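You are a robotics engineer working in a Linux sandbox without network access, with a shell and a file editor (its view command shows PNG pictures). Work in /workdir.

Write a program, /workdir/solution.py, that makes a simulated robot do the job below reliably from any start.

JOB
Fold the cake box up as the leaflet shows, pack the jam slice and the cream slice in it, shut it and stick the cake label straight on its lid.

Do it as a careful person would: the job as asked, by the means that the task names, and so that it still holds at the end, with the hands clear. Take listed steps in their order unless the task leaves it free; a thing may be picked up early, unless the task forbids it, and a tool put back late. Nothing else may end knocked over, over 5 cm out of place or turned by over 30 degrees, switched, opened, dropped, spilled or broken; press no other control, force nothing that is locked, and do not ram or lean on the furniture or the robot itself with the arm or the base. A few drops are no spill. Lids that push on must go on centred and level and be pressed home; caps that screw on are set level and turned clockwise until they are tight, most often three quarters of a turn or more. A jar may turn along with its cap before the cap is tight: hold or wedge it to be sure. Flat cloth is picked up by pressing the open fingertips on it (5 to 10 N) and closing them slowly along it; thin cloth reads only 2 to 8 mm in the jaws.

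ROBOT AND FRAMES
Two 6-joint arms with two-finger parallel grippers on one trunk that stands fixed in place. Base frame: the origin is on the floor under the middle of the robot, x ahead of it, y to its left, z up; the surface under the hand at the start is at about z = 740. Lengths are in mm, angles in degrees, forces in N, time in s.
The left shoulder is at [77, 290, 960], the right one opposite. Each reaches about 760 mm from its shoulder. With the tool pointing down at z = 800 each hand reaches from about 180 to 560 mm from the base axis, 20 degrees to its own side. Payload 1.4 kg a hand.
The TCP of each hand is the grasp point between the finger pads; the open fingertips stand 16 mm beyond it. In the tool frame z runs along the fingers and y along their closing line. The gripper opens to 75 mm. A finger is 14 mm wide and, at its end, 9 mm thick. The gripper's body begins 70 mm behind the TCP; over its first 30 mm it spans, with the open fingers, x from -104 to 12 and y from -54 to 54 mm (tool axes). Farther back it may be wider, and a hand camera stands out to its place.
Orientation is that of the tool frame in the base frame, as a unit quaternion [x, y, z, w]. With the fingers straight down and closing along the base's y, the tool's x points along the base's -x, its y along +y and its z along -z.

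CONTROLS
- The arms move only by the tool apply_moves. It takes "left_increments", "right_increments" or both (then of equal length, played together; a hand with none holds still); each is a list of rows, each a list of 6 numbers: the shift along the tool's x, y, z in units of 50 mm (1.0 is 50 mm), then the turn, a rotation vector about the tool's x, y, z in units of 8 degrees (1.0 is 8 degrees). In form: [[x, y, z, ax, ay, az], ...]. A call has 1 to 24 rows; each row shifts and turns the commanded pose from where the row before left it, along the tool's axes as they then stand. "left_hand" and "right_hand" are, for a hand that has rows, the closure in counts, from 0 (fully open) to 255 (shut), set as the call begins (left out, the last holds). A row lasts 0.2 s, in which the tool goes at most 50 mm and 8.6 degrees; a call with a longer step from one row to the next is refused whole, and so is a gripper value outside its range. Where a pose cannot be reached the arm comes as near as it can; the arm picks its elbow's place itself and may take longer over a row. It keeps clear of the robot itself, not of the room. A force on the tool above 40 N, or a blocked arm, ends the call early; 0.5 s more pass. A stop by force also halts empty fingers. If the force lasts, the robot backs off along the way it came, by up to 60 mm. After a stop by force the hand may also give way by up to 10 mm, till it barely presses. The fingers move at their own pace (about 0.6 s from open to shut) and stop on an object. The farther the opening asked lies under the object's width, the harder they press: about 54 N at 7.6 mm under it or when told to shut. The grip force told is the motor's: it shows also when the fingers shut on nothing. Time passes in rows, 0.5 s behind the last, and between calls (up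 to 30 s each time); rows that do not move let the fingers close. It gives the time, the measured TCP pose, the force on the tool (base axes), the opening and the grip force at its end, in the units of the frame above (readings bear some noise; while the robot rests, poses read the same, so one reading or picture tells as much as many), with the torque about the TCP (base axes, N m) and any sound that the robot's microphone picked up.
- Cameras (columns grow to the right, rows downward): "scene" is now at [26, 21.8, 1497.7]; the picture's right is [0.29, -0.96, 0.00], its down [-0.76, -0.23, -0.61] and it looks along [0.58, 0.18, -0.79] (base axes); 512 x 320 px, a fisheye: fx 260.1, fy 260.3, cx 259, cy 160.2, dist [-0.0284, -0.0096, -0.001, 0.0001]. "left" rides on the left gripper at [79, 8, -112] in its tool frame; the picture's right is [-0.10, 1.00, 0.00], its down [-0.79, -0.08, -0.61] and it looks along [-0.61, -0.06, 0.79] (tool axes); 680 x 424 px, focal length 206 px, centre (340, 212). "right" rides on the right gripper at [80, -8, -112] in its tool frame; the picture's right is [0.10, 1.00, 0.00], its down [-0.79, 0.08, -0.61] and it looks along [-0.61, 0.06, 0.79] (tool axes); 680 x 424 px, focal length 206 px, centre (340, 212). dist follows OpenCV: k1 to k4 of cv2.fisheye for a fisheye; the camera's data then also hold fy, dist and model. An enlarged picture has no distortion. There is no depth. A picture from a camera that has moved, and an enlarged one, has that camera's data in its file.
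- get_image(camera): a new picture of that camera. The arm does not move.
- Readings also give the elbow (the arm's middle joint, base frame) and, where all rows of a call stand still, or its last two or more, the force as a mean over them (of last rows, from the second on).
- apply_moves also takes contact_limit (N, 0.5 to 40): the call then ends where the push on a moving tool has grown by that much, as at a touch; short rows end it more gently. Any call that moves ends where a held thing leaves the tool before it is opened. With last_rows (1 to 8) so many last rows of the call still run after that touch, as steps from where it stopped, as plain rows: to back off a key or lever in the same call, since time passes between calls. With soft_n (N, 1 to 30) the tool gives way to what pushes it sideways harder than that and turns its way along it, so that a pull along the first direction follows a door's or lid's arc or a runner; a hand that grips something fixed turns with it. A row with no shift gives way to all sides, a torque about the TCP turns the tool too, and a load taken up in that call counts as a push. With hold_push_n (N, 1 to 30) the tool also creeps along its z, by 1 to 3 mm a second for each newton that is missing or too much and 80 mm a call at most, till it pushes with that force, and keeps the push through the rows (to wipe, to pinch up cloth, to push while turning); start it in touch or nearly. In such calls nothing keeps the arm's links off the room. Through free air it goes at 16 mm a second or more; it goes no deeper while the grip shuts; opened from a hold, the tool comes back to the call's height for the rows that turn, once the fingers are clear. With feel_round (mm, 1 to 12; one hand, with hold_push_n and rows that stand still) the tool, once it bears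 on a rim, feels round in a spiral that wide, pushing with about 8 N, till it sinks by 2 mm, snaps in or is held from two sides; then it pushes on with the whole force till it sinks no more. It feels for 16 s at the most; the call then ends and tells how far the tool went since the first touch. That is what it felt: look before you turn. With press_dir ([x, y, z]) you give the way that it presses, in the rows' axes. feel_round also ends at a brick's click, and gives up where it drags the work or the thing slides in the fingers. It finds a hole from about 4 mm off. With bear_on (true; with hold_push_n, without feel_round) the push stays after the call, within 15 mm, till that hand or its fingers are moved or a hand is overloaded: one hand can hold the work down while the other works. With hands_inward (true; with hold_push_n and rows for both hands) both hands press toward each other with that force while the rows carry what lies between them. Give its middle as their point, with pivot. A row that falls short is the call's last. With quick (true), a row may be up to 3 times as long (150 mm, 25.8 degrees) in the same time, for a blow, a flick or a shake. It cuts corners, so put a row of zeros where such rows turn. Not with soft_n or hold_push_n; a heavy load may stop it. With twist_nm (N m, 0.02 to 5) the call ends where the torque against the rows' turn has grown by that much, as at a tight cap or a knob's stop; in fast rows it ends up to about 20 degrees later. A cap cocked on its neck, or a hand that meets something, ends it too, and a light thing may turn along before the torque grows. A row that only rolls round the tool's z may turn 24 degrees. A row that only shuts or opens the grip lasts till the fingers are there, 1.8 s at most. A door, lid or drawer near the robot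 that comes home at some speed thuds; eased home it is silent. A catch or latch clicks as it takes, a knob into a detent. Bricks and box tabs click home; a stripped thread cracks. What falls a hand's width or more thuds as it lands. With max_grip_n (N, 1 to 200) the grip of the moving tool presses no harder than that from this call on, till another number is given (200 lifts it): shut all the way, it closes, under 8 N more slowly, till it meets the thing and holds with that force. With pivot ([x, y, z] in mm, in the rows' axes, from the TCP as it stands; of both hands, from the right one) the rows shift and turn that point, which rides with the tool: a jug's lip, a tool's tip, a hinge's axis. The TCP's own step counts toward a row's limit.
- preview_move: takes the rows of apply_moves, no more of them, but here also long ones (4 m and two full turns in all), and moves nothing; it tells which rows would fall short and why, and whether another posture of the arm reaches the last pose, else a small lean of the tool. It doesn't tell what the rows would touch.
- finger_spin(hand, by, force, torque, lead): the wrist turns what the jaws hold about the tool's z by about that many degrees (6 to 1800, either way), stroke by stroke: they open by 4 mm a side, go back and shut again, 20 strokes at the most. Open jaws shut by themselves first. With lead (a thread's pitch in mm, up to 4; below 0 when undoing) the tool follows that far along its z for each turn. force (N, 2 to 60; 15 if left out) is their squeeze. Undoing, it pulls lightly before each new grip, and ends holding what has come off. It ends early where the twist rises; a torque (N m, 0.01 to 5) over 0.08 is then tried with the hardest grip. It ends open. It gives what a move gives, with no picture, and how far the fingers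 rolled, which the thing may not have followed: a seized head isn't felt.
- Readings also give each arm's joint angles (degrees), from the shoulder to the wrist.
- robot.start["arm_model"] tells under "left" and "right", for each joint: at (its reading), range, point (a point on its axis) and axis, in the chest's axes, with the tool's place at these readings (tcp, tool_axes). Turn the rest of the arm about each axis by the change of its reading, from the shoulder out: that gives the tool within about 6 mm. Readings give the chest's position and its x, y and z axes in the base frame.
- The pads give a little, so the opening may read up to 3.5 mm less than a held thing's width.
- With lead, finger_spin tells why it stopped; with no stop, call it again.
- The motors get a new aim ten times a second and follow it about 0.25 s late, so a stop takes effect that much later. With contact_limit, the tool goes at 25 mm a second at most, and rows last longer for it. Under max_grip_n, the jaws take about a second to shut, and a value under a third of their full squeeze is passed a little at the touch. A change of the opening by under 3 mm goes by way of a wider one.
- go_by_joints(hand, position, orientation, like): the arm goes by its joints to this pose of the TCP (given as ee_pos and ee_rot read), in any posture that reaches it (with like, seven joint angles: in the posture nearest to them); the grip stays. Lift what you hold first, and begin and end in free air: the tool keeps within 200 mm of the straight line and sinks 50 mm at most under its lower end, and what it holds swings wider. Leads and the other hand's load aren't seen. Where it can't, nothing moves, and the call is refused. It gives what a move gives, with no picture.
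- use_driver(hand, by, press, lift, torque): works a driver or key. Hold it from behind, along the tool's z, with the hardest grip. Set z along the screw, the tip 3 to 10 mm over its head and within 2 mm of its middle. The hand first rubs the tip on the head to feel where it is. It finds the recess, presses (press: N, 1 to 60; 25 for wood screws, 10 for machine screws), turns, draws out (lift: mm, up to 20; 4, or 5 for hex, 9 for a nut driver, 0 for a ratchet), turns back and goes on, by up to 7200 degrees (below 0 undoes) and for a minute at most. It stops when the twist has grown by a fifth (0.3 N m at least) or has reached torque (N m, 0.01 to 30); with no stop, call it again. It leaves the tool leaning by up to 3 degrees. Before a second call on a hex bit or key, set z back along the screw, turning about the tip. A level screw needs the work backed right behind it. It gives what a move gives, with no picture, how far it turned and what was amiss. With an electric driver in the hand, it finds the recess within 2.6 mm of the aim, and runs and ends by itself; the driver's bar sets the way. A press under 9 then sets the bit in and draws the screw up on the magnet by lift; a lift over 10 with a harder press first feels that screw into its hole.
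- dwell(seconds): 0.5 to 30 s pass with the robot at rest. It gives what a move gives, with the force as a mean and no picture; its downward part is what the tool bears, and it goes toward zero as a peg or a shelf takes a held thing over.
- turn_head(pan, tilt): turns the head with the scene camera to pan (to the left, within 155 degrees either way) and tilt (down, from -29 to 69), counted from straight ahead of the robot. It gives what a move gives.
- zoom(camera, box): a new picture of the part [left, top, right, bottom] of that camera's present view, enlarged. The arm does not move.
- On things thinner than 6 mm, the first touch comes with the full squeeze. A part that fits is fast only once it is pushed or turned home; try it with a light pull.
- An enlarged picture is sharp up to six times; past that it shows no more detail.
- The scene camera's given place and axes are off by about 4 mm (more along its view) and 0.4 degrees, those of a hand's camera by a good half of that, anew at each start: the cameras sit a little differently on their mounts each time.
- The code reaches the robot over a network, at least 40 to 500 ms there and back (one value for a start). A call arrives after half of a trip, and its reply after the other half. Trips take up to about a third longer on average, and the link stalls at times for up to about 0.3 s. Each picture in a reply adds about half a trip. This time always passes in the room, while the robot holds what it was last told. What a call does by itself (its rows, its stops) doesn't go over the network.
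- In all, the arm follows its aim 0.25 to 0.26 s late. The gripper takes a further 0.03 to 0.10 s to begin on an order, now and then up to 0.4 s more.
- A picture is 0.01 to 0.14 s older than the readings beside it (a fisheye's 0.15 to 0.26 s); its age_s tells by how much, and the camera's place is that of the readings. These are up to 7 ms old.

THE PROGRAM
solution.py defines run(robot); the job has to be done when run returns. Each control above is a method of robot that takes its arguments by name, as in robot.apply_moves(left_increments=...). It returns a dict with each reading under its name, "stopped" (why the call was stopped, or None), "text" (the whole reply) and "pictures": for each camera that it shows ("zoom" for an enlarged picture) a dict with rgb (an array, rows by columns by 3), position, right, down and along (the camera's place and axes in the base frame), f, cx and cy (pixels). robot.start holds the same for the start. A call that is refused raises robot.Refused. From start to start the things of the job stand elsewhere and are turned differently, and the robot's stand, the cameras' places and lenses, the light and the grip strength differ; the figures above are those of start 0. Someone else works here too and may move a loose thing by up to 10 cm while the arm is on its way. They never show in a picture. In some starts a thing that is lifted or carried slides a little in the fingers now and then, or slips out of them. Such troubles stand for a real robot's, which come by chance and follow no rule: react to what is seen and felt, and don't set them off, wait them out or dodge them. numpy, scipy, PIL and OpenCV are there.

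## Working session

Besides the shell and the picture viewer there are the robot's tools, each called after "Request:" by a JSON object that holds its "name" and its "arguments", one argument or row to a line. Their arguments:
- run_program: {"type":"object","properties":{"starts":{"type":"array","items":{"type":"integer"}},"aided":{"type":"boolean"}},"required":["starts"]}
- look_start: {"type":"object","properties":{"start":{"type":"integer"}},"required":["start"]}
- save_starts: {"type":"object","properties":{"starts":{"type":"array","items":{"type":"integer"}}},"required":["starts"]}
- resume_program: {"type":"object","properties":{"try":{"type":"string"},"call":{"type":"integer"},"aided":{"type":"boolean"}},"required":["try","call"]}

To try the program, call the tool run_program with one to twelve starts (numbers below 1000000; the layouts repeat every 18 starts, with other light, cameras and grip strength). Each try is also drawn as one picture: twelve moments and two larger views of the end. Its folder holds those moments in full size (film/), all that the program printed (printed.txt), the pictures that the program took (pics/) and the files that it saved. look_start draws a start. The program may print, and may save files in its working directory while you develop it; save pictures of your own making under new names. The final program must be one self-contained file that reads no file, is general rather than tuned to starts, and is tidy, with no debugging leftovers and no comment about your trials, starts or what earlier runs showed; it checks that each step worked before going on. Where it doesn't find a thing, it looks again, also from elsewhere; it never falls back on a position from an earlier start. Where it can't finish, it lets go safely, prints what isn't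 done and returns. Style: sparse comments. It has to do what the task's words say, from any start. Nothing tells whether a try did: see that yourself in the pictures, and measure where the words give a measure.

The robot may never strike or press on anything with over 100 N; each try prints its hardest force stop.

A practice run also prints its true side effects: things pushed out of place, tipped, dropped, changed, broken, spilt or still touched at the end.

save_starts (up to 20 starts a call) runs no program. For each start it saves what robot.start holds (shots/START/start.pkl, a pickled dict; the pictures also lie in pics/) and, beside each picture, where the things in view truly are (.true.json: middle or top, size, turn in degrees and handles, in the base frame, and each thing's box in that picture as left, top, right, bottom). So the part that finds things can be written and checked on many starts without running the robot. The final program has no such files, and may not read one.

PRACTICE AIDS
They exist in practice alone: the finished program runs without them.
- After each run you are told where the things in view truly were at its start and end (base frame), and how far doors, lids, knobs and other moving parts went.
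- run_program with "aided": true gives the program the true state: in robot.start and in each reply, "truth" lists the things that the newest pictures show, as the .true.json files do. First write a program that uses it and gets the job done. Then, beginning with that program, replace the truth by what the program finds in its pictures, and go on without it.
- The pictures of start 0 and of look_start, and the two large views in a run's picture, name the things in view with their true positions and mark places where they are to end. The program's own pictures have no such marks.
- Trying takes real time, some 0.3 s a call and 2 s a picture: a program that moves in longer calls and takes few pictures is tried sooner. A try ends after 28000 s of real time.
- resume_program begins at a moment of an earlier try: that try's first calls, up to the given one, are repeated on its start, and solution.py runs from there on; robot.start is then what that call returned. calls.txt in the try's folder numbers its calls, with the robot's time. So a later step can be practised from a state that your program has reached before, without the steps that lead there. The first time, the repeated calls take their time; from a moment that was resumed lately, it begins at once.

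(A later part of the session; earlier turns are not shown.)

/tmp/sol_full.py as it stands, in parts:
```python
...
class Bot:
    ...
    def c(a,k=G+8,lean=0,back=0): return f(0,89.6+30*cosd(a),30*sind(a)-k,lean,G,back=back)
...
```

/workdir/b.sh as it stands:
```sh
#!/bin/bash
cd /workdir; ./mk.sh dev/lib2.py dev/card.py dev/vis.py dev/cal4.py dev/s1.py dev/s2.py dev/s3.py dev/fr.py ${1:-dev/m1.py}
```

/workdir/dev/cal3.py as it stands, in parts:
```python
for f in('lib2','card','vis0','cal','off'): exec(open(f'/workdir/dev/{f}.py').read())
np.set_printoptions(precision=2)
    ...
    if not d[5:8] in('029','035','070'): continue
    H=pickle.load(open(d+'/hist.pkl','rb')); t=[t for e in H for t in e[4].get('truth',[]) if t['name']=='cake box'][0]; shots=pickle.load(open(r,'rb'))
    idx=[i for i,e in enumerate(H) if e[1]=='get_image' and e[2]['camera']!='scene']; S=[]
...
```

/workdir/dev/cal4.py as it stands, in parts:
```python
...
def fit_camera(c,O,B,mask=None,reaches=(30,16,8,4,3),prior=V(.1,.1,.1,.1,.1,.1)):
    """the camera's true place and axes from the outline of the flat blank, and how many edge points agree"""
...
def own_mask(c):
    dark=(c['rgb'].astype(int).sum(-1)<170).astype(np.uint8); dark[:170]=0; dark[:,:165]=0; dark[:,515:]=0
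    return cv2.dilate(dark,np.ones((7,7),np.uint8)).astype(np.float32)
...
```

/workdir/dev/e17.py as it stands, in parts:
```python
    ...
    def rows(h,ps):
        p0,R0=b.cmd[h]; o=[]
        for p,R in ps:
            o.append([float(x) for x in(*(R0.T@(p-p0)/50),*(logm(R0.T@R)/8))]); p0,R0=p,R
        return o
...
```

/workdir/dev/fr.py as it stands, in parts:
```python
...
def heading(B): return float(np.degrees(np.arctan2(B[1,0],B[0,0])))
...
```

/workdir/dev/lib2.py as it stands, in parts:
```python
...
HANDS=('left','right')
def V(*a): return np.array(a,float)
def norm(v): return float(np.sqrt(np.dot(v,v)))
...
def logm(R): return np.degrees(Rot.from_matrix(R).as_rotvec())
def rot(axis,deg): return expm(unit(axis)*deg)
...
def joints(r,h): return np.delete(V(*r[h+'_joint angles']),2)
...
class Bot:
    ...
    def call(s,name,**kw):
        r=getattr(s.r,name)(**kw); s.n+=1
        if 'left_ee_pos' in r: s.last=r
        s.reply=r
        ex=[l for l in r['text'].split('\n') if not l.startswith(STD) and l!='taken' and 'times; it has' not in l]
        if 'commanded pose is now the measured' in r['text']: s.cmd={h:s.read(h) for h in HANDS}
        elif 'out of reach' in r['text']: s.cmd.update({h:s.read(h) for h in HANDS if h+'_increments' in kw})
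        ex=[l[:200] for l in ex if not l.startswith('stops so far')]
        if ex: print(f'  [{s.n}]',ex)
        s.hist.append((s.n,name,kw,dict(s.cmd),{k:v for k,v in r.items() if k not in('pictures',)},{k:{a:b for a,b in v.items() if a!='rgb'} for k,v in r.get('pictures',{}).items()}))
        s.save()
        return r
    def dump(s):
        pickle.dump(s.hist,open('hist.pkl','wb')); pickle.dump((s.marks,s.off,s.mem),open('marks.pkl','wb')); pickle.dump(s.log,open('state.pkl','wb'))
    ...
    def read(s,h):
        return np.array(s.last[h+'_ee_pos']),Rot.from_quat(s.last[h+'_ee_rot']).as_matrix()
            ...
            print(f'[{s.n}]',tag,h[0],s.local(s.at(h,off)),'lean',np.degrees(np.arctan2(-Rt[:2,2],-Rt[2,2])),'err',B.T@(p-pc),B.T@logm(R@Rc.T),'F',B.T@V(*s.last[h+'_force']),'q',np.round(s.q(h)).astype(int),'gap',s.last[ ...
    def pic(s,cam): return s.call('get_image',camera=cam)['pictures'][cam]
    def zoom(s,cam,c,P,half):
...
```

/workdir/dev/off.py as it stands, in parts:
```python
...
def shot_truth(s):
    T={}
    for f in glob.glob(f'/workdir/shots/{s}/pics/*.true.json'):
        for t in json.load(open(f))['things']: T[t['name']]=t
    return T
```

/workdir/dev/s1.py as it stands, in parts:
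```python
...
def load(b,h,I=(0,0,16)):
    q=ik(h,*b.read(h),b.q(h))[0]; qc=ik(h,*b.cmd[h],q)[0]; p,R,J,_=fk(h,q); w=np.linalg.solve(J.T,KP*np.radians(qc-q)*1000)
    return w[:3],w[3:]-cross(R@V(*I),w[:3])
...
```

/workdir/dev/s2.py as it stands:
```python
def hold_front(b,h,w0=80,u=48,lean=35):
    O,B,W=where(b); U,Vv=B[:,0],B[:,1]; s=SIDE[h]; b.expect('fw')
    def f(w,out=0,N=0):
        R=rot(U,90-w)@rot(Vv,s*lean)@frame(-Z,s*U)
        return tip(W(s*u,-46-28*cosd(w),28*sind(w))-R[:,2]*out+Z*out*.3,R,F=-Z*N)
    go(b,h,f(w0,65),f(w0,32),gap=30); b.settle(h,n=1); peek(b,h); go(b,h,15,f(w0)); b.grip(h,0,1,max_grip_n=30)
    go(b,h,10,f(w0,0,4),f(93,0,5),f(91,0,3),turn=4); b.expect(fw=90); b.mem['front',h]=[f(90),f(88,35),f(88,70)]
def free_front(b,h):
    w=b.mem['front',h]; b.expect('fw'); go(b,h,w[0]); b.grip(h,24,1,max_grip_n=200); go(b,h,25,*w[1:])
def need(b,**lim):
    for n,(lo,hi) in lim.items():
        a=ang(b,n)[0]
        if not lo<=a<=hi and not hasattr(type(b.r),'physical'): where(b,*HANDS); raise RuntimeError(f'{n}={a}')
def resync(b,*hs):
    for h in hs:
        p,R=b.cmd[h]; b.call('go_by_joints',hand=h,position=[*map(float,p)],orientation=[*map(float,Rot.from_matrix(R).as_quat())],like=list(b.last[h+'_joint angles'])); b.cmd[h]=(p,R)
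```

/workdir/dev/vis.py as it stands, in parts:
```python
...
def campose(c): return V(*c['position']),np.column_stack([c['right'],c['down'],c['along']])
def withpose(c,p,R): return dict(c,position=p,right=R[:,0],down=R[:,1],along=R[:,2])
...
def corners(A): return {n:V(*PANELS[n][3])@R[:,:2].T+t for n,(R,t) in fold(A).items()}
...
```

Request:
{"name": "run_program", "arguments": {
  "starts": [0,3,7,10,14,5],
  "aided": true
}}

```text
start 0: the program crashed; ended at 645 s after 430 calls; force stops 0; side effects: none; picture: runs/073_start0/film.png
truly, at the start (base frame, mm): cake box middle [426.0, -38.0, 741.0], turned -120.0 degrees; jam slice middle [343.0, 174.0, 753.0], turned -146.0 degrees; cake box inside top [430.0, -40.0, 742.0], turned -120.0 degrees; cream slice middle [386.0, 272.0, 753.0], turned -6.0 degrees; cake label middle [473.0, -425.0, 815.0], turned -106.0 degrees; cake box right wall top middle [357.0, -160.0, 741.0], turned to -0.0 degrees (shut 90.0, open 0.0); cake box right inner wall middle [343.0, -184.0, 741.0], turned to -0.0 degrees (shut 90.0, open 0.0); cake box right outer wall middle [371.0, -135.0, 741.0], turned to -0.0 degrees (shut 90.0, open 0.0); cake box right back ear middle [436.0, -162.0, 741.0], turned to 0.0 degrees (shut 90.0, open 0.0); cake box right front ear middle [314.0, -93.0, 741.0], turned to -0.0 degrees (shut 90.0, open 0.0); cake box left front ear middle [416.0, 86.0, 741.0], turned to -0.0 degrees (shut 90.0, open 0.0); cake box front wall middle [364.0, -2.0, 741.0], turned to 0.0 degrees (shut 90.0, open 0.0); cake box right lid wing middle [504.0, -193.0, 741.0], turned to 0.0 degrees (shut 90.0, open 0.0); cake box back wall middle [489.0, -73.0, 741.0], turned to -0.0 degrees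 (shut 90.0, open 0.0); cake box left outer wall middle [481.0, 60.0, 741.0], turned to -0.0 degrees (shut 90.0, open 0.0); cake box left wall top middle [495.0, 84.0, 741.0], turned to -0.0 degrees (shut 90.0, open 0.0)
truly, at the end (base frame, mm): cake box middle [361.0, -13.0, 741.0], turned -88.0 degrees; jam slice middle [362.0, -48.0, 755.0], turned -179.0 degrees; cake box inside top [365.0, -12.0, 742.0], turned -88.0 degrees; cream slice middle [364.0, 17.0, 755.0], turned 4.0 degrees; cake label middle [473.0, -425.0, 815.0], turned -106.0 degrees; cake box right wall top middle [364.0, -96.0, 793.0], turned to 88.5 degrees (shut 90.0, open 0.0); cake box right front ear middle [338.0, -97.0, 765.0], turned to 89.4 degrees (shut 90.0, open 0.0); cake box right outer wall middle [364.0, -99.0, 767.0], turned to 89.5 degrees (shut 90.0, open 0.0); cake box right inner wall middle [364.0, -93.0, 768.0], turned to 90.7 degrees (shut 90.0, open 0.0); cake box left wall top middle [358.0, 71.0, 793.0], turned to 88.0 degrees (shut 90.0, open 0.0); cake box right back ear middle [402.0, -95.0, 771.0], turned to 89.2 degrees (shut 90.0, open 0.0); cake box left front ear middle [331.0, 70.0, 765.0], turned to 89.4 degrees (shut 90.0, open 0.0); cake box left outer wall middle [358.0, 73.0, 767.0], turned to 89.4 degrees (shut 90.0, open 0.0); cake box left inner wall middle [358.0, 68.0, 768.0], turned to 91.2 degrees (shut 90.0, open 0.0); cake box left back ear middle [395.0, 73.0, 771.0], turned to 89.1 degrees (shut 90.0, open 0.0); cake box right lid wing middle [478.0, -87.0, 804.0], turned to 85.3 degrees (shut 90.0, open 0.0)
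truly, parts that move: cake box right wall top turns from 90 (shut) to 0 (open) degrees: -0 at the start, -0 to 146 on the way, 88.5 at the end; cake box right inner wall turns from 90 (shut) to 0 (open) degrees: -0 at the start, -0.5 to 104.4 on the way, 90.7 at the end; cake box right outer wall turns from 90 (shut) to 0 (open) degrees: -0 at the start, -0.6 to 90.8 on the way, 89.5 at the end; cake box right back ear turns from 90 (shut) to 0 (open) degrees: 0 at the start, -30.9 to 147.9 on the way, 89.2 at the end; cake box right front ear turns from 90 (shut) to 0 (open) degrees: -0 at the start, -66.3 to 149.7 on the way, 89.4 at the end; cake box left front ear turns from 90 (shut) to 0 (open) degrees: -0 at the start, -66.3 to 147.4 on the way, 89.4 at the end; cake box front wall turns from 90 (shut) to 0 (open) degrees: 0 at the start, 0 to 161.3 on the way, 89.8 at the end; cake box right lid wing turns from 90 (shut) to 0 (open) degrees: 0 at the start, 0 to 171.9 on the way, 85.3 at the end
0]
409 615 push fw=90 bw=67? l=-72? tf=45? llw=81? rlw=85? | 362 -12 -87.0  [ 62  30 101] [2 0 1]
410 616 push fw=90 bw=67? l=-72? tf=45? llw=81? rlw=85 | 362 -12 -87.0  [61 32 97] [ 5 -5  0]
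415 624 wedge fw=90 bw=67 l=-72 tf=45? llw=81? rlw=85 | 362 -12 -87.0  [60  7 84] [ 5 -9  2]
416 626 125 fw=90 bw=67 l=-72? tf=45? llw=81? rlw=85 | 362 -12 -87.0  [ 64 -24  76] [  8 -11   1]
417 627 138 fw=90 bw=67 l=-72? tf=45? llw=81? rlw=85 | 362 -12 -87.0  [ 69 -40  61] [ 8 -8  2]
418 629 148 fw=90 bw=67 l=-72? tf=45? llw=81? rlw=85? | 362 -12 -87.0  [ 71 -48  47] [ 8 -3  3]
419 630 157 fw=90 bw=67 l=-72? tf=45? llw=81? rlw=85? | 362 -12 -87.0  [ 71 -49  43] [ 4 -2 -1]
420 631 (158, 20) fw=90 bw=67 l=-72? tf=45? llw=81? rlw=85? | 362 -12 -87.0  [ 68 -51  48] [2 0 1]
421 632 (159, 8) fw=90 bw=67 l=-72? tf=45? llw=81? rlw=85? | 362 -12 -87.0  [ 65 -55  54] [1 1 1]
422 633 (161, 0) fw=90 bw=67 l=-72? tf=45? llw=81? rlw=85? | 362 -12 -87.0  [ 63 -55  57] [ 3 -1  2]
423 635 (172, 6) fw=90 bw=67 l=-72? tf=45? llw=81? rlw=85? | 362 -12 -87.0  [ 63 -58  49] [ 4 -2  1]
424 636 (180, 7) fw=90 bw=67 l=-72? tf=45? llw=81? rlw=85? | 362 -12 -87.0  [ 65 -60  41] [1 1 0]
425 638 (181, 12) fw=90 bw=67 l=-72? tf=45? llw=81? rlw=85? | 361 -13 -88.0  [ 70 -68  30] [ 3 -2  1]
426 640 shut fw=90 bw=67 l=-72? tf=45? llw=81? rlw=85 | 361 -13 -88.0  [ 54 -47 119] [ 4 -4  2]
[428]  [361.0, -13.0, 741.0] -88.0 0 {'lbe': 89, 'lfe': 89, 'liw': 91, 'low': 89, 'lwt': 88, 'rbe': 89, 'rfe': 89, 'riw': 90, 'rlw': 85, 'row': 89, 'rwt': 88}
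Traceback (most recent call last):
  File "solution.py", line 156, in run
    try: main(b)
         ~~~~^^^
  File "solution.py", line 621, in main
    rest(b,prepare(b))
    ~~~~^^^^^^^^^^^^^^
  File "solution.py", line 628, in rest
    pack(b,SLICES[0],33); pack(b,SLICES[1],-31); shut(b); where(b,*HANDS); b.angles(); need(b,l=(75,100)); label(b); b.angles()
                                                                                       ~~~~^^^^^^^^^^^^^^
  File "solution.py", line 486, in need
    if not lo<=a<=hi and not hasattr(type(b.r),'physical'): where(b,*HANDS); raise RuntimeError(f'{n}={a}')
                                                                             ^^^^^^^^^^^^^^^^^^^^^^^^^^^^^^
RuntimeError: l=-71.79899999999999

start 3: the program crashed; ended at 272 s after 189 calls; force stops 0; side effects: none; picture: runs/073_start3/film.png
truly, at the start (base frame, mm): cake box middle [407.0, -41.0, 741.0], turned -89.0 degrees; jam slice middle [354.0, 199.0, 753.0], turned -63.0 degrees; cake box inside top [411.0, -41.0, 742.0], turned -89.0 degrees; cream slice middle [621.0, 228.0, 753.0], turned -139.0 degrees; cake label middle [468.0, -371.0, 815.0], turned -108.0 degrees; cake box right front ear middle [339.0, -145.0, 741.0], turned to -0.0 degrees (shut 90.0, open 0.0); cake box left front ear middle [335.0, 61.0, 741.0], turned to -0.0 degrees (shut 90.0, open 0.0); cake box right outer wall middle [409.0, -153.0, 741.0], turned to -0.0 degrees (shut 90.0, open 0.0); cake box right wall top middle [409.0, -181.0, 741.0], turned to -0.0 degrees (shut 90.0, open 0.0); cake box front wall middle [335.0, -42.0, 741.0], turned to 0.0 degrees (shut 90.0, open 0.0); cake box right inner wall middle [410.0, -209.0, 741.0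], turned to -0.0 degrees (shut 90.0, open 0.0); cake box left outer wall middle [405.0, 71.0, 741.0], turned to -0.0 degrees (shut 90.0, open 0.0); cake box left wall top middle [405.0, 99.0, 741.0], turned to -0.0 degrees (shut 90.0, open 0.0); cake box left inner wall middle [404.0, 127.0, 741.0], turned to -0.0 degrees (shut 90.0, open 0.0); cake box right back ear middle [479.0, -143.0, 741.0], turned to 0.0 degrees (shut 90.0, open 0.0); cake box left back ear middle [475.0, 63.0, 741.0], turned to 0.0 degrees (shut 90.0, open 0.0)
truly, at the end (base frame, mm): cake box middle [361.0, -73.0, 741.0], turned -2.0 degrees; jam slice middle [404.0, 327.0, 753.0], turned -1.0 degrees; cake box inside top [361.0, -69.0, 742.0], turned -2.0 degrees; cream slice middle [509.0, 328.0, 753.0], turned 179.0 degrees; cake label middle [468.0, -371.0, 815.0], turned -108.0 degrees; cake box left front ear middle [256.0, -138.0, 750.0], turned to 0.2 degrees (shut 90.0, open 0.0); cake box tuck flap middle [365.0, 89.0, 825.0], turned to 46.9 degrees (shut 90.0, open 0.0); cake box front wall middle [359.0, -142.0, 751.0], turned to 22.1 degrees (shut 90.0, open 0.0); cake box right front ear middle [462.0, -144.0, 750.0], turned to 0.1 degrees (shut 90.0, open 0.0); cake box left inner wall middle [217.0, -69.0, 770.0], turned to 4.8 degrees (shut 90.0, open 0.0); cake box left lid wing middle [283.0, 32.0, 817.0], turned to 80.2 degrees (shut 90.0, open 0.0); cake box left outer wall middle [249.0, -69.0, 741.0], turned to -0.0 degrees (shut 90.0, open 0.0); label feeder middle [513.0, -386.0, 777.0], turned -108.0 degrees; cake box left wall top middle [222.0, -69.0, 743.0], turned to 73.3 degrees (shut 90.0, open 0.0); cake box lid middle [364.0, 32.0, 798.0], turned to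 -64.2 degrees (shut 90.0, open 0.0); cake box right lid wing middle [441.0, 28.0, 817.0], turned to 89.9 degrees (shut 90.0, open 0.0)
truly, parts that move: cake box right front ear turns from 90 (shut) to 0 (open) degrees: -0 at the start, -0 to 0.2 on the way, 0.1 at the end; cake box left front ear turns from 90 (shut) to 0 (open) degrees: -0 at the start, -0 to 0.2 on the way, 0.2 at the end; cake box right outer wall turns from 90 (shut) to 0 (open) degrees: -0 at the start, -0 to 2.3 on the way, 0.6 at the end; cake box right wall top turns from 90 (shut) to 0 (open) degrees: -0 at the start, -0 to 138.6 on the way, 70.5 at the end; cake box front wall turns from 90 (shut) to 0 (open) degrees: 0 at the start, 0 to 51.5 on the way, 22.1 at the end; cake box right inner wall turns from 90 (shut) to 0 (open) degrees: -0 at the start, -0 to 22.6 on the way, 8 at the end; cake box left outer wall turns from 90 (shut) to 0 (open) degrees: -0 at the start, -0 to 1.4 on the way, -0 at the end; cake box left wall top turns from 90 (shut) to 0 (open) degrees: -0 at the start, -0 to 143.7 on the way, 73.3 at the end
w=0 rwt=139 riw=3 | 346 26 -90.0  [113 -20  17] [-3  2 -9]
97 139 flap row=0 rwt=70 riw=8 | 346 25 -90.0  [174 -20  78] [1 2 3]
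110 157 161 rlw=163 l=0 | 346 25 -90.0  [ 48 147  14] [-2  7 -4]
111 158 4.432020238240322 rlw=172 l=0 | 346 25 -90.0  [ 48 147  12] [ 0  1 -4]
113 162 wing rlw=90 l=0 | 346 25 -90.0  [ 94 147  72] [-14  43   8]
126 181 161 llw=159 l=0 | 346 25 -90.0  [-51 144  13] [ 2  9 -4]
128 185 wing llw=80 l=0 | 347 25 -90.0  [-100  147   69] [ 7 22  5]
138 200 carried | 360 -74 -1.0  [138   0  79] [3 2 2]
151 218 75 fw=52 lfe=0 rfe=0 | 360 -73 -1.0  [-22 -73  40] [-2  4 -1]
153 221 front fw=22 lfe=0 rfe=0 | 360 -73 -1.0  [ -23 -112   74] [4 0 2]
166 239 110 fw=22 bw=0 l=0 tf=122 rbe=0 | 360 -73 -1.0  [-22 167  35] [ 4 -1 -1]
177 252 grip fw=22 bw=0 l=0 tf=58 rbe=0? | 360 -73 -1.0  [-22 200  20] [ 3  0 -1]
178 255 (78, 88, 96, -1, 1) fw=22 bw=79 l=8 tf=10 rbe=0? | 360 -73 -1.0  [-22  59 165] [ 13 -18   9]
179 258 (35, 12, 36, 2, -1) fw=22 bw=20 l=-4 tf=23 rbe=0? | 360 -73 -1.0  [-23 199  57] [ 0 -5 -4]
180 259 (48, 2, 36, 5) fw=22 bw=31 l=-24 tf=31 rbe=0? | 361 -74 -1.0  [-24 196  53] [  5 -11  -6]
181 261 (112, 22, 66, 8, -1) fw=22 bw=129 l=-98 tf=32 rbe=0? | 361 -74 -2.0  [-21 100 108] [ 3 -3  0]
182 262 (155, 50, 78, 11, -1) fw=22 bw=147 l=-117 tf=53 rbe=0? | 361 -74 -2.0  [-22  78  99] [ 0 -7 -5]
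183 264 (170, 56, 80, 17, -1) fw=22 bw=151 l=-137 tf=76 rbe=-29 | 361 -74 -2.0  [-23  82  73] [-4 -9 -4]
184 266 (95, 4, 100, 2) fw=22 bw=107 l=-102 tf=92 rbe=-29? | 361 -74 -2.0  [-20 116  83] [ 1 -1 -1]
187 269 back fw=22 bw=74 l=-64 tf=47 rbe=-29? | 361 -73 -2.0  [-20 126 138] [-8 10 -2]
Traceback (most recent call last):
  File "solution.py", line 156, in run
    try: main(b)
         ~~~~^^^
  File "solution.py", line 621, in main
    rest(b,prepare(b))
    ~~~~^^^^^^^^^^^^^^
  File "solution.py", line 623, in rest
    front(b); back(b); need(b,bw=(76,100)); front2(b); need(b,fw=(78,100)); carry(b,'right',1,*S3)
                       ~~~~^^^^^^^^^^^^^^^
  File "solution.py", line 486, in need
    if not lo<=a<=hi and not hasattr(type(b.r),'physical'): where(b,*HANDS); raise RuntimeError(f'{n}={a}')
                                                                             ^^^^^^^^^^^^^^^^^^^^^^^^^^^^^^
RuntimeError: bw=73.8

start 7: the program crashed; ended at 180 s after 111 calls; force stops 0; side effects: none; picture: runs/073_start7/film.png
truly, at the start (base frame, mm): cake box middle [379.0, -127.0, 741.0], turned 55.0 degrees; jam slice middle [387.0, 147.0, 753.0], turned -86.0 degrees; cake box inside top [376.0, -125.0, 742.0], turned 55.0 degrees; cream slice middle [286.0, 151.0, 753.0], turned -1.0 degrees; cake label middle [322.0, -426.0, 815.0], turned -68.0 degrees; cake box left wall top middle [299.0, -242.0, 741.0], turned to -0.0 degrees (shut 90.0, open 0.0); cake box left inner wall middle [283.0, -264.0, 741.0], turned to 0.0 degrees (shut 90.0, open 0.0); cake box right lid wing middle [317.0, 35.0, 741.0], turned to 0.0 degrees (shut 90.0, open 0.0); cake box left outer wall middle [315.0, -219.0, 741.0], turned to -0.0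 degrees (shut 90.0, open 0.0); cake box left front ear middle [378.0, -252.0, 741.0], turned to -0.0 degrees (shut 90.0, open 0.0); cake box tuck flap middle [207.0, -6.0, 741.0], turned to -0.0 degrees (shut 90.0, open 0.0); cake box lid middle [262.0, -45.0, 741.0], turned to -0.0 degrees (shut 90.0, open 0.0); cake box left back ear middle [263.0, -171.0, 741.0], turned to 0.0 degrees (shut 90.0, open 0.0); cake box right back ear middle [381.0, -2.0, 741.0], turned to 0.0 degrees (shut 90.0, open 0.0); label feeder middle [367.0, -408.0, 777.0], turned -68.0 degrees; cake box back wall middle [320.0, -86.0, 741.0], turned to -0.0 degrees (shut 90.0, open 0.0)
truly, at the end (base frame, mm): cake box middle [379.0, -127.0, 741.0], turned 55.0 degrees; cake box inside top [376.0, -125.0, 742.0], turned 55.0 degrees; cake box back wall middle [321.0, -85.0, 741.0], turned to 0.0 degrees (shut 90.0, open 0.0); cake box lid middle [263.0, -44.0, 741.0], turned to -0.0 degrees (shut 90.0, open 0.0); cake box right lid wing middle [318.0, 35.0, 741.0], turned to 0.0 degrees (shut 90.0, open 0.0); cake box left back ear middle [263.0, -171.0, 741.0], turned to 0.0 degrees (shut 90.0, open 0.0); cake box right back ear middle [382.0, -2.0, 741.0], turned to 0.1 degrees (shut 90.0, open 0.0); cake box left lid wing middle [206.0, -123.0, 741.0], turned to -0.0 degrees (shut 90.0, open 0.0); cake box left outer wall middle [315.0, -218.0, 741.0], turned to 0.0 degrees (shut 90.0, open 0.0); cake box right outer wall middle [444.0, -35.0, 741.0], turned to -0.0 degrees (shut 90.0, open 0.0); cake box tuck flap middle [207.0, -5.0, 741.0], turned to -0.0 degrees (shut 90.0, open 0.0); cake box front wall middle [438.0, -168.0, 741.0], turned to 0.0 degrees (shut 90.0, open 0.0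); cake box left wall top middle [298.0, -241.0, 741.0], turned to -0.0 degrees (shut 90.0, open 0.0); cake box right wall top middle [460.0, -12.0, 741.0], turned to 0.2 degrees (shut 90.0, open 0.0); cake box left front ear middle [377.0, -252.0, 741.0], turned to -0.0 degrees (shut 90.0, open 0.0); cake box left inner wall middle [283.0, -264.0, 741.0], turned to -0.0 degrees (shut 90.0, open 0.0)
truly, parts that move: cake box left wall top turns from 90 (shut) to 0 (open) degrees: -0 at the start, -0 to -0 on the way, -0 at the end; cake box left inner wall turns from 90 (shut) to 0 (open) degrees: 0 at the start, 0 to 0 on the way, -0 at the end; cake box right lid wing turns from 90 (shut) to 0 (open) degrees: 0 at the start, 0 to 0 on the way, 0 at the end; cake box left outer wall turns from 90 (shut) to 0 (open) degrees: -0 at the start, -0 to -0 on the way, 0 at the end; cake box left front ear turns from 90 (shut) to 0 (open) degrees: -0 at the start, -0 to -0 on the way, -0 at the end; cake box tuck flap turns from 90 (shut) to 0 (open) degrees: -0 at the start, -0 to -0 on the way, -0 at the end; cake box lid turns from 90 (shut) to 0 (open) degrees: -0 at the start, -0 to -0 on the way, -0 at the end; cake box left back ear turns from 90 (shut) to 0 (open) degrees: 0 at the start, 0 to 0 on the way, 0 at the end
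e 0.82 [-2.1 -0.4  0. ] 0.0
  close jam slice 0.67 [-2.1  4.2  0. ] 0.2
  took jam slice -85.42103014017727 0 41.3
62 95 42 row=0 rwt=0 riw=0 | 379 -127 55.0  [170  17  34] [ 32 -66  -1]
63 97 44 row=0 rwt=0 riw=-0 | 379 -127 55.0  [153  21  11] [  2 -10  -2]
64 99 80 row=0 rwt=0 riw=-0 | 379 -127 55.0  [130  16  37] [-1  2  0]
65 100 120 row=0 rwt=0 riw=-0 | 379 -127 55.0  [110  19  29] [-19  71   0]
66 102 155 row=0 rwt=0 riw=-0 | 379 -127 55.0  [108  21   8] [  25 -112   -8]
68 107 flap row=0 rwt=0 riw=-0 | 380 -127 55.0  [177  19  85] [  6 -37   7]
78 123 carried | 380 -127 55.0  [112   0  75] [ 20 -26   6]
89 144 carried | 380 -127 55.0  [143  -1  80] [-4  5  2]
102 163 42 row=0 rwt=0 riw=0 | 379 -127 55.0  [171  15  36] [ 27 -56  -1]
103 165 44 row=0 rwt=0 riw=0 | 379 -127 55.0  [149  19  13] [ 18 -44  -4]
104 166 80 row=0 rwt=0 riw=-0 | 379 -127 55.0  [131  13  39] [-52 134   0]
105 168 120 row=0 rwt=0 riw=-0 | 379 -127 55.0  [109  20  28] [-3  9  0]
106 170 155 row=0 rwt=0 riw=-0 | 379 -127 55.0  [107  24   8] [  38 -172  -10]
108 174 flap row=0 rwt=0 riw=-0 | 379 -127 55.0  [178  15  85] [-2 11 -3]
  [111] ['left hand out of reach, approached as far as the arm can: row 10 (row 10: joint 6 at its end (1 is at the shoulder); short by 15.0 mm and 6.0 degrees)']
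Traceback (most recent call last):
  File "solution.py", line 156, in run
    try: main(b)
         ~~~~^^^
  File "solution.py", line 621, in main
    rest(b,prepare(b))
           ~~~~~~~^^^
  File "solution.py", line 617, in prepare
    sideflap(b,second); wing(b,'right'); wing(b,'left'); need(b,llw=(72,110),rlw=(72,110)); carry(b,'right',1,*S2)
                        ~~~~^^^^^^^^^^^
  File "solution.py", line 391, in wing
    b.move(**{h:f(0,52,70),g:tip(W(-s*5,v-25,80),R)})
    ~~~~~~^^^^^^^^^^^^^^^^^^^^^^^^^^^^^^^^^^^^^^^^^^^
  File "solution.py", line 125, in move
    return s.path(None if left is None else [left],None if right is None else [right],**kw)
           ~~~~~~^^^^^^^^^^^^^^^^^^^^^^^^^^^^^^^^^^^^^^^^^^^^^^^^^^^^^^^^^^^^^^^^^^^^^^^^^^
  File "solution.py", line 122, in path
    if r['stopped'] or 'out of reach' in r['text']: raise RuntimeError('cut short')
                                                    ^^^^^^^^^^^^^^^^^^^^^^^^^^^^^^^
RuntimeError: cut short

start 10: the program crashed; ended at 94 s after 63 calls; force stops 1, the hardest at 48 N; side effects: none; picture: runs/073_start10/film.png
truly, at the start (base frame, mm): cake box middle [427.0, -31.0, 741.0], turned -57.0 degrees; jam slice middle [444.0, 286.0, 753.0], turned -169.0 degrees; cake box inside top [430.0, -29.0, 742.0], turned -57.0 degrees; cream slice middle [578.0, 171.0, 755.0], turned -43.0 degrees; cake label middle [336.0, -307.0, 815.0], turned -120.0 degrees; cake box right front ear middle [424.0, -156.0, 741.0], turned to -0.0 degrees (shut 90.0, open 0.0); cake box front wall middle [367.0, -70.0, 741.0], turned to -0.0 degrees (shut 90.0, open 0.0); label feeder middle [378.0, -331.0, 777.0], turned -120.0 degrees; cake box right outer wall middle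 [488.0, -125.0, 741.0], turned to -0.0 degrees (shut 90.0, open 0.0); cake box right wall top middle [503.0, -149.0, 741.0], turned to -0.0 degrees (shut 90.0, open 0.0); cake box right inner wall middle [518.0, -172.0, 741.0], turned to -0.0 degrees (shut 90.0, open 0.0); cake box left front ear middle [312.0, 17.0, 741.0], turned to -0.0 degrees (shut 90.0, open 0.0); cake box right back ear middle [542.0, -80.0, 741.0], turned to 0.0 degrees (shut 90.0, open 0.0); cake box back wall middle [488.0, 8.0, 741.0], turned to -0.0 degrees (shut 90.0, open 0.0); cake box left outer wall middle [366.0, 63.0, 741.0], turned to 0.0 degrees (shut 90.0, open 0.0); cake box left wall top middle [351.0, 87.0, 741.0], turned to -0.0 degrees (shut 90.0, open 0.0)
truly, at the end (base frame, mm): cake box middle [443.0, -43.0, 741.0], turned -54.0 degrees; jam slice middle [479.0, 193.0, 753.0], turned -171.0 degrees; cake box inside top [447.0, -41.0, 742.0], turned -54.0 degrees; cream slice middle [491.0, 339.0, 753.0], turned 2.0 degrees; cake box left outer wall middle [377.0, 47.0, 741.0], turned to 0.5 degrees (shut 90.0, open 0.0); cake box left wall top middle [360.0, 70.0, 742.0], turned to 6.1 degrees (shut 90.0, open 0.0); cake box left inner wall middle [344.0, 92.0, 746.0], turned to 1.5 degrees (shut 90.0, open 0.0); cake box left front ear middle [326.0, -1.0, 741.0], turned to 0.2 degrees (shut 90.0, open 0.0); cake box left back ear middle [439.0, 82.0, 741.0], turned to 0.2 degrees (shut 90.0, open 0.0); cake box front wall middle [386.0, -85.0, 741.0], turned to 0.1 degrees (shut 90.0, open 0.0); cake box back wall middle [501.0, 0.0, 741.0], turned to 0.0 degrees (shut 90.0, open 0.0); cake box left lid wing middle [502.0, 120.0, 741.0], turned to 0.1 degrees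 (shut 90.0, open 0.0); cake box lid middle [559.0, 41.0, 741.0], turned to -0.0 degrees (shut 90.0, open 0.0); cake box right front ear middle [448.0, -168.0, 741.0], turned to 0.1 degrees (shut 90.0, open 0.0); cake box right outer wall middle [509.0, -133.0, 741.0], turned to 0.1 degrees (shut 90.0, open 0.0); cake box right back ear middle [561.0, -85.0, 741.0], turned to 0.2 degrees (shut 90.0, open 0.0)
truly, parts that move: cake box right front ear turns from 90 (shut) to 0 (open) degrees: -0 at the start, -0 to 0.1 on the way, 0.1 at the end; cake box front wall turns from 90 (shut) to 0 (open) degrees: -0 at the start, -0 to 0.1 on the way, 0.1 at the end; cake box right outer wall turns from 90 (shut) to 0 (open) degrees: -0 at the start, -0 to 0.1 on the way, 0.1 at the end; cake box right wall top turns from 90 (shut) to 0 (open) degrees: -0 at the start, -0 to -0 on the way, -0 at the end; cake box right inner wall turns from 90 (shut) to 0 (open) degrees: -0 at the start, -0 to -0 on the way, -0 at the end; cake box left front ear turns from 90 (shut) to 0 (open) degrees: -0 at the start, -0 to 0.2 on the way, 0.2 at the end; cake box right back ear turns from 90 (shut) to 0 (open) degrees: 0 at the start, 0 to 0.2 on the way, 0.2 at the end; cake box back wall turns from 90 (shut) to 0 (open) degrees: -0 at the start, -0 to -0 on the way, 0 at the end
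box 0.88 [432.  -30.4 740. ] -56.32150408644095 {'edge': 272.0, 'foot': 672.0, 'wall': 592.0, 'level': 0.0}
jam slice 0.67 [445.4 286.4 767. ] -169 ([444.0, 286.0, 753.0], -169.0)
cream slice 0.55 [580.9 173.5 767. ] -43 ([578.0, 171.0, 755.0], -43.0)
cake label 0.77 [ 340.1 -304.3  815. ] -120 ([336.0, -307.0, 815.0], -120.0)
right 167 right 111 right 125 right 142 right 159 left 185 left 160 left 155 left 154 left 187 rms 0.64 [-5.7 -7.  -2.1] [ 0.9 -0.5  0.9 -1.7  1.4  4.4] [-1.3 -0.   0.1  1.7  0.5  1.5]
scene 232 [-1.7  1.2  2.1] [ 0.1  0.1 -1.4]
CAL 26 [-0.8 -6.4  0. ] -1.426475529307228
  cake label 0.82 [0.9 0.5 0. ] 0.3
  jam slice 0.81 [-1.8 -0.8  0. ] -0.2
  close jam slice 0.32 [ 49.6 -32.5   0. ] -12.4
  took jam slice 9.573524470692774 0 0.0
  cream slice 0.8 [-0.2  0.9  0. ] 0.8
  close cream slice 0.67 [-0.6  0.7  0. ] 1.3
  took cream slice -44.426475529307226 25 41.9
62 92 42 low=0 lwt=19 liw=15 | 428 -32 -57.0  [-181  -19   27] [ 7 -2 -5]
  [63] ['stopped in row 5 (left hand): the force on the tool passed its limit at 48 N (the readings are from after the stop); the commanded pose is now the measured one']
Traceback (most recent call last):
  File "solution.py", line 156, in run
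    try: main(b)
         ~~~~^^^
  File "solution.py", line 621, in main
    rest(b,prepare(b))
           ~~~~~~~^^^
  File "solution.py", line 615, in prepare
    clear_slices(b,poses); sideflap(b,first)
                           ~~~~~~~~^^^^^^^^^
  File "solution.py", line 387, in sideflap
    go(b,h,8,*[f(*p) for p in way]); st(b,way[-1][0],h,f.I,*nm)
    ~~^^^^^^^^^^^^^^^^^^^^^^^^^^^^^
  File "solution.py", line 363, in go
    return b.path(**{h:way},**kw)
           ~~~~~~^^^^^^^^^^^^^^^^
  File "solution.py", line 122, in path
    if r['stopped'] or 'out of reach' in r['text']: raise RuntimeError('cut short')
                                                    ^^^^^^^^^^^^^^^^^^^^^^^^^^^^^^^
RuntimeError: cut short

start 14: the program crashed; ended at 219 s after 130 calls; force stops 0; side effects: none; picture: runs/073_start14/film.png
truly, at the start (base frame, mm): cake box middle [442.0, 21.0, 741.0], turned -96.0 degrees; jam slice middle [642.0, 169.0, 753.0], turned 116.0 degrees; cake box inside top [446.0, 21.0, 742.0], turned -96.0 degrees; cream slice middle [507.0, 240.0, 755.0], turned -115.0 degrees; cake label middle [553.0, -289.0, 815.0], turned -89.0 degrees; cake box right front ear middle [362.0, -74.0, 741.0], turned to -0.0 degrees (shut 90.0, open 0.0); cake box left front ear middle [383.0, 131.0, 741.0], turned to -0.0 degrees (shut 90.0, open 0.0); cake box left wall top middle [456.0, 161.0, 741.0], turned to -0.0 degrees (shut 90.0, open 0.0); cake box left inner wall middle [459.0, 188.0, 741.0], turned to -0.0 degrees (shut 90.0, open 0.0); cake box left outer wall middle [454.0, 133.0, 741.0], turned to -0.0 degrees (shut 90.0, open 0.0); cake box right outer wall middle [430.0, -90.0, 741.0], turned to -0.0 degrees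 (shut 90.0, open 0.0); cake box right wall top middle [428.0, -118.0, 741.0], turned to -0.0 degrees (shut 90.0, open 0.0); cake box right inner wall middle [425.0, -146.0, 741.0], turned to -0.0 degrees (shut 90.0, open 0.0); cake box front wall middle [371.0, 29.0, 741.0], turned to -0.0 degrees (shut 90.0, open 0.0); cake box left back ear middle [522.0, 116.0, 741.0], turned to 0.0 degrees (shut 90.0, open 0.0); cake box right back ear middle [501.0, -89.0, 741.0], turned to 0.0 degrees (shut 90.0, open 0.0)
truly, at the end (base frame, mm): cake box middle [441.0, 25.0, 741.0], turned -95.0 degrees; jam slice middle [485.0, 379.0, 753.0], turned 178.0 degrees; cake box inside top [445.0, 25.0, 742.0], turned -95.0 degrees; cream slice middle [381.0, 372.0, 753.0], turned -1.0 degrees; cake label middle [553.0, -289.0, 815.0], turned -89.0 degrees; cake box left front ear middle [380.0, 133.0, 741.0], turned to 0.0 degrees (shut 90.0, open 0.0); cake box left inner wall middle [455.0, 192.0, 741.0], turned to -1.3 degrees (shut 90.0, open 0.0); cake box left wall top middle [453.0, 165.0, 741.0], turned to 1.5 degrees (shut 90.0, open 0.0); cake box right inner wall middle [430.0, -118.0, 771.0], turned to 5.0 degrees (shut 90.0, open 0.0); cake box left outer wall middle [450.0, 137.0, 741.0], turned to 0.0 degrees (shut 90.0, open 0.0); cake box right wall top middle [430.0, -113.0, 743.0], turned to 75.0 degrees (shut 90.0, open 0.0); cake box right front ear middle [363.0, -72.0, 741.0], turned to 0.2 degrees (shut 90.0, open 0.0); cake box right outer wall middle [432.0, -87.0, 741.0], turned to 0.0 degrees (shut 90.0, open 0.0); cake box front wall middle [370.0, 31.0, 741.0], turned to 0.0 degrees (shut 90.0, open 0.0); cake box left back ear middle [520.0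, 122.0, 741.0], turned to 0.2 degrees (shut 90.0, open 0.0); label feeder middle [601.0, -288.0, 777.0], turned -89.0 degrees
truly, parts that move: cake box right front ear turns from 90 (shut) to 0 (open) degrees: -0 at the start, -0 to 0.2 on the way, 0.2 at the end; cake box left front ear turns from 90 (shut) to 0 (open) degrees: -0 at the start, -0 to 0.1 on the way, 0 at the end; cake box left wall top turns from 90 (shut) to 0 (open) degrees: -0 at the start, -0 to 7.7 on the way, 1.5 at the end; cake box left inner wall turns from 90 (shut) to 0 (open) degrees: -0 at the start, -1.4 to 7.5 on the way, -1.3 at the end; cake box left outer wall turns from 90 (shut) to 0 (open) degrees: -0 at the start, -0 to -0 on the way, 0 at the end; cake box right outer wall turns from 90 (shut) to 0 (open) degrees: -0 at the start, -0 to 0.1 on the way, 0 at the end; cake box right wall top turns from 90 (shut) to 0 (open) degrees: -0 at the start, -0 to 144.7 on the way, 75 at the end; cake box right inner wall turns from 90 (shut) to 0 (open) degrees: -0 at the start, -0 to 17.4 on the way, 5 at the end
742716
  cake label 0.84 [0. 0. 0.] -0.1
  cream slice 0.82 [0.2 0.3 0. ] 0.1
  close cream slice 0.82 [0.1 0.2 0. ] 0.0
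  took cream slice -113.73072217192573 0 41.4
  jam slice 0.8 [-2.2 -1.5  0. ] 0.3
  close jam slice 0.52 [ 0.5 -2.2  0. ] -1.0
  took jam slice -62.73072217192572 45 41.6
62 105 42 low=0 lwt=1 liw=-1 | 442 21 -96.0  [-171  -17   35] [-5 11 -2]
63 107 44 low=0 lwt=1 liw=-1 | 442 21 -96.0  [-151  -17   13] [ 3 -4 -1]
64 109 80 low=0 lwt=1 liw=-1 | 442 21 -96.0  [-132  -18   33] [ 3 -7  2]
65 110 120 low=0 lwt=1 liw=-1 | 442 21 -96.0  [-113  -22   27] [ 2 -7  2]
66 112 155 low=0 lwt=2 liw=-1 | 442 21 -96.0  [-112  -20   10] [ 0  4 -6]
68 117 flap low=0 lwt=2 liw=-1 | 442 21 -96.0  [-175  -19   80] [0 6 2]
78 132 carried | 442 21 -96.0  [-142    0   80] [2 1 2]
91 151 42 row=0 rwt=26 riw=17 | 442 22 -96.0  [177 -19  37] [-2  5 -4]
92 152 44 row=0 rwt=22 riw=16 | 441 26 -95.0  [156 -18  14] [-5 -1 -3]
93 154 80 row=0 rwt=44 riw=17 | 441 26 -95.0  [146 -18  23] [-5  5  0]
94 156 120 row=0 rwt=111 riw=14 | 441 26 -95.0  [119 -19  23] [-2  0  3]
95 157 155 row=0 rwt=145 riw=4 | 441 26 -95.0  [113 -19  16] [-2  2 -8]
97 162 flap row=0 rwt=75 riw=5 | 441 25 -95.0  [176 -20  78] [-2  8  3]
110 183 161 rlw=13 l=0 | 441 25 -95.0  [ 48 143  12] [-5 21 -4]
112 187 wing rlw=13 l=0 | 441 25 -95.0  [ 97 148  69] [-25  74  13]
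125 210 161 llw=172 l=0 | 441 25 -95.0  [-44 145  14] [-1  2 -3]
126 211 4.506455893084448 llw=172 l=0 | 441 25 -95.0  [-44 144  12] [ 0  9 -4]
128 216 wing llw=96 l=0 | 441 25 -95.0  [-96 150  72] [ -2 -11  -2]
Traceback (most recent call last):
  File "solution.py", line 156, in run
    try: main(b)
         ~~~~^^^
  File "solution.py", line 621, in main
    rest(b,prepare(b))
           ~~~~~~~^^^
  File "solution.py", line 617, in prepare
    sideflap(b,second); wing(b,'right'); wing(b,'left'); need(b,llw=(72,110),rlw=(72,110)); carry(b,'right',1,*S2)
                                                         ~~~~^^^^^^^^^^^^^^^^^^^^^^^^^^^^^
  File "solution.py", line 486, in need
    if not lo<=a<=hi and not hasattr(type(b.r),'physical'): where(b,*HANDS); raise RuntimeError(f'{n}={a}')
                                                                             ^^^^^^^^^^^^^^^^^^^^^^^^^^^^^^
RuntimeError: rlw=12.7

start 5: the program crashed; ended at 128 s after 82 calls; force stops 0; side effects: bx box right side is still touched; bx box right inner is still touched; picture: runs/073_start5/film.png
truly, at the start (base frame, mm): cake box middle [320.0, -40.0, 741.0], turned -117.0 degrees; jam slice middle [238.0, 159.0, 753.0], turned -88.0 degrees; cake box inside top [323.0, -42.0, 742.0], turned -117.0 degrees; cream slice middle [375.0, 386.0, 753.0], turned 69.0 degrees; cake label middle [353.0, -340.0, 815.0], turned -98.0 degrees; cake box left inner wall middle [397.0, 109.0, 741.0], turned to -0.0 degrees (shut 90.0, open 0.0); cake box left wall top middle [384.0, 85.0, 741.0], turned to -0.0 degrees (shut 90.0, open 0.0); cake box left front ear middle [305.0, 84.0, 741.0], turned to -0.0 degrees (shut 90.0, open 0.0); cake box left outer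 wall middle [371.0, 60.0, 741.0], turned to -0.0 degrees (shut 90.0, open 0.0); cake box right back ear middle [335.0, -164.0, 741.0], turned to 0.0 degrees (shut 90.0, open 0.0); cake box right outer wall middle [269.0, -139.0, 741.0], turned to -0.0 degrees (shut 90.0, open 0.0); cake box right wall top middle [256.0, -165.0, 741.0], turned to -0.0 degrees (shut 90.0, open 0.0); cake box left back ear middle [430.0, 20.0, 741.0], turned to 0.0 degrees (shut 90.0, open 0.0); cake box right inner wall middle [243.0, -189.0, 741.0], turned to -0.0 degrees (shut 90.0, open 0.0); cake box back wall middle [384.0, -73.0, 741.0], turned to -0.0 degrees (shut 90.0, open 0.0); cake box right lid wing middle [403.0, -192.0, 741.0], turned to 0.0 degrees (shut 90.0, open 0.0)
truly, at the end (base frame, mm): cake box middle [320.0, -39.0, 741.0], turned -117.0 degrees; jam slice middle [450.0, 338.0, 753.0], turned 3.0 degrees; cake box inside top [324.0, -41.0, 742.0], turned -117.0 degrees; cream slice middle [375.0, 386.0, 753.0], turned 69.0 degrees; cake label middle [353.0, -340.0, 815.0], turned -98.0 degrees; cake box right outer wall middle [269.0, -138.0, 741.0], turned to 0.0 degrees (shut 90.0, open 0.0); cake box right inner wall middle [244.0, -187.0, 750.0], turned to 10.3 degrees (shut 90.0, open 0.0); cake box right front ear middle [211.0, -98.0, 741.0], turned to 0.1 degrees (shut 90.0, open 0.0); cake box right wall top middle [256.0, -163.0, 741.0], turned to 8.9 degrees (shut 90.0, open 0.0); cake box right back ear middle [336.0, -163.0, 741.0], turned to 0.0 degrees (shut 90.0, open 0.0); cake box front wall middle [257.0, -6.0, 741.0], turned to 0.0 degrees (shut 90.0, open 0.0); cake box back wall middle [384.0, -72.0, 741.0], turned to -0.0 degrees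 (shut 90.0, open 0.0); cake box right lid wing middle [404.0, -191.0, 741.0], turned to 0.0 degrees (shut 90.0, open 0.0); cake box lid middle [447.0, -104.0, 741.0], turned to -0.0 degrees (shut 90.0, open 0.0); cake box left front ear middle [305.0, 85.0, 741.0], turned to 0.1 degrees (shut 90.0, open 0.0); cake box left outer wall middle [372.0, 61.0, 741.0], turned to -0.0 degrees (shut 90.0, open 0.0)
truly, parts that move: cake box left inner wall turns from 90 (shut) to 0 (open) degrees: -0 at the start, -0.1 to 7.7 on the way, -0.1 at the end; cake box left wall top turns from 90 (shut) to 0 (open) degrees: -0 at the start, -0 to 7.9 on the way, 0.4 at the end; cake box left front ear turns from 90 (shut) to 0 (open) degrees: -0 at the start, -0 to 0.1 on the way, 0.1 at the end; cake box left outer wall turns from 90 (shut) to 0 (open) degrees: -0 at the start, -0 to -0 on the way, -0 at the end; cake box right back ear turns from 90 (shut) to 0 (open) degrees: 0 at the start, 0 to 0 on the way, 0 at the end; cake box right outer wall turns from 90 (shut) to 0 (open) degrees: -0 at the start, -0 to -0 on the way, 0 at the end; cake box right wall top turns from 90 (shut) to 0 (open) degrees: -0 at the start, -0 to 9.1 on the way, 8.9 at the end; cake box left back ear turns from 90 (shut) to 0 (open) degrees: 0 at the start, 0 to 0 on the way, 0 at the end
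: 196.0, 'foot': 548.0, 'wall': 492.0, 'level': -0.07361173629760742}
jam slice 0.75 [241.9 157.5 767. ] -87 ([238.0, 159.0, 753.0], -88.0)
cream slice 0.59 [380.2 384.9 767. ] 71 ([375.0, 386.0, 753.0], 69.0)
cake label 0.78 [ 358.6 -341.9  815. ] -98 ([353.0, -340.0, 815.0], -98.0)
right 173 right 130 right 148 right 153 right 179 left 179 left 129 left 143 left 154 left 176 rms 0.78 [-14.4 -17.   -3.1] [ 2.5  0.1  0.1 -2.9 -2.1 -1.4] [-2.7  0.7  0.1  4.7  1.9 -1.3]
scene 239 [-5.8  2.3 -0.6] [ 0.1  0.2 -3.3]
CAL 26 [ -7.4 -15.3   0. ] -3.5935430257420227
  cake label 0.82 [1.6 0.4 0. ] 0.2
  jam slice 0.83 [-1.7 -1.1  0. ] 0.6
  close jam slice 0.59 [-2.2  1.3  0. ] 1.5
  took jam slice -91.59354302574202 0 41.5
  cream slice 0.76 [-2.6 -0.3  0. ] 0.8
53 84 42 low=0 lwt=0 liw=-0 | 320 -40 -117.0  [-171  -18   35] [-5  8 -2]
54 85 44 low=0 lwt=0 liw=-0 | 320 -40 -117.0  [-153  -17   13] [ 1  2 -2]
55 87 80 low=0 lwt=0 liw=-0 | 320 -40 -117.0  [-131  -20   30] [-1  2  1]
56 88 120 low=0 lwt=0 liw=-0 | 320 -40 -117.0  [-112  -21   26] [ 1 -2  2]
57 90 155 low=0 lwt=0 liw=-0 | 320 -40 -117.0  [-112  -18    9] [ 0  0 -5]
59 94 flap low=0 lwt=0 liw=-0 | 320 -39 -117.0  [-177  -19   76] [-1  6  3]
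69 109 carried | 320 -39 -117.0  [-141   -1   80] [1 2 2]
  [82] ["right hand out of reach, approached as far as the arm can: row 10 (row 10: the arm would meet the robot's body; short by 3.0 mm and 7.0 degrees)"]
Traceback (most recent call last):
  File "solution.py", line 156, in run
    try: main(b)
         ~~~~^^^
  File "solution.py", line 621, in main
    rest(b,prepare(b))
           ~~~~~~~^^^
  File "solution.py", line 617, in prepare
    sideflap(b,second); wing(b,'right'); wing(b,'left'); need(b,llw=(72,110),rlw=(72,110)); carry(b,'right',1,*S2)
    ~~~~~~~~^^^^^^^^^^
  File "solution.py", line 387, in sideflap
    go(b,h,8,*[f(*p) for p in way]); st(b,way[-1][0],h,f.I,*nm)
    ~~^^^^^^^^^^^^^^^^^^^^^^^^^^^^^
  File "solution.py", line 363, in go
    return b.path(**{h:way},**kw)
           ~~~~~~^^^^^^^^^^^^^^^^
  File "solution.py", line 122, in path
    if r['stopped'] or 'out of reach' in r['text']: raise RuntimeError('cut short')
                                                    ^^^^^^^^^^^^^^^^^^^^^^^^^^^^^^^
RuntimeError: cut short
```

```bash
cd /workdir
cat > dev/cal5.py <<'E'
for f in('lib2','card','vis','cal4','off'): exec(open(f'dev/{f}.py').read())
def true_pose(T):
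    F=corners({}); names={''.join(w[0] for w in n.replace('cake box ','').split()):t for n,t in T.items() if 'now' in t}
    t=T['cake box']; A=[V(0,0)]; Bq=[V(*t['centre'][:2])]
    for a,c in(('riw','liw'),('rwt','lwt'),('row','low'),('rfe','lfe'),('rbe','lbe'),('rlw','llw')):
        if a in names and c in names: d=V(*names[a]['centre'][:2])-V(*names[c]['centre'][:2]); A.append(d*norm(d))
    d=np.sum(A,0); yaw=np.degrees(np.arctan2(d[1],d[0])) if norm(d)>1 else t['yaw']
    return V(*t['centre'][:2],740),rot(Z,yaw)
D=[]
for run in sorted(glob.glob('runs/070_*')+glob.glob('runs/073_*')):
    s=int(run.split('start')[1])
    if run=='runs/070_start1': continue
    O,B=true_pose(shot_truth(s)); hist=pickle.load(open(run+'/hist.pkl','rb')); rows=[]; last=None
    for n,name,kw,cmd,r,pics in hist:
        if 'left_ee_pos' in r: prev,last=last,r
        if name=='get_image' and kw['camera'] in HANDS and n<31:
            h=kw['camera']; c=load(f'{run}/pics/{n:03d}_{h}'); tp,tR=V(*last[h+'_ee_pos']),Rot.from_quat(last[h+'_ee_rot']).as_matrix(); p0,R0=campose(c)
            p,R,g=fit_camera(c,O,B,own_mask(c)); c2=dict(withpose(c,p,R),f=c['f']*1.01); p2,R2,_=fit_camera(c2,O,B,own_mask(c),reaches=(4,3),prior=np.ones(6)*.01)
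            rows.append(dict(h=h,tp=tp,tR=tR,q=joints(last,h),p0=p0,R0=R0,p=p,R=R,g=g,df=np.r_[p2-p,logm(R2@R.T)],cmd=cmd[h]))
    D.append((run,O,B,rows)); print(run,len(rows),heading(B) if 0 else '')
pickle.dump(D,open('dev/calE.pkl','wb'))
E
python3 dev/cal5.py; ls runs/073_start0/pics | head -8
```

```text
000_left.json
000_left.png
000_right.json
000_right.png
000_scene.json
000_scene.png
003_scene.json
003_scene.pngTraceback (most recent call last):
  File "/workdir/dev/cal5.py", line 17, in <module>
    h=kw['camera']; c=load(f'{run}/pics/{n:03d}_{h}'); tp,tR=V(*last[h+'_ee_pos']),Rot.from_quat(last[h+'_ee_rot']).as_matrix(); p0,R0=campose(c)
                      ~~~~^^^^^^^^^^^^^^^^^^^^^^^^^^^
  File "<string>", line 3, in load
FileNotFoundError: [Errno 2] No such file or directory: 'runs/070_start0/pics/007_right.json'
```

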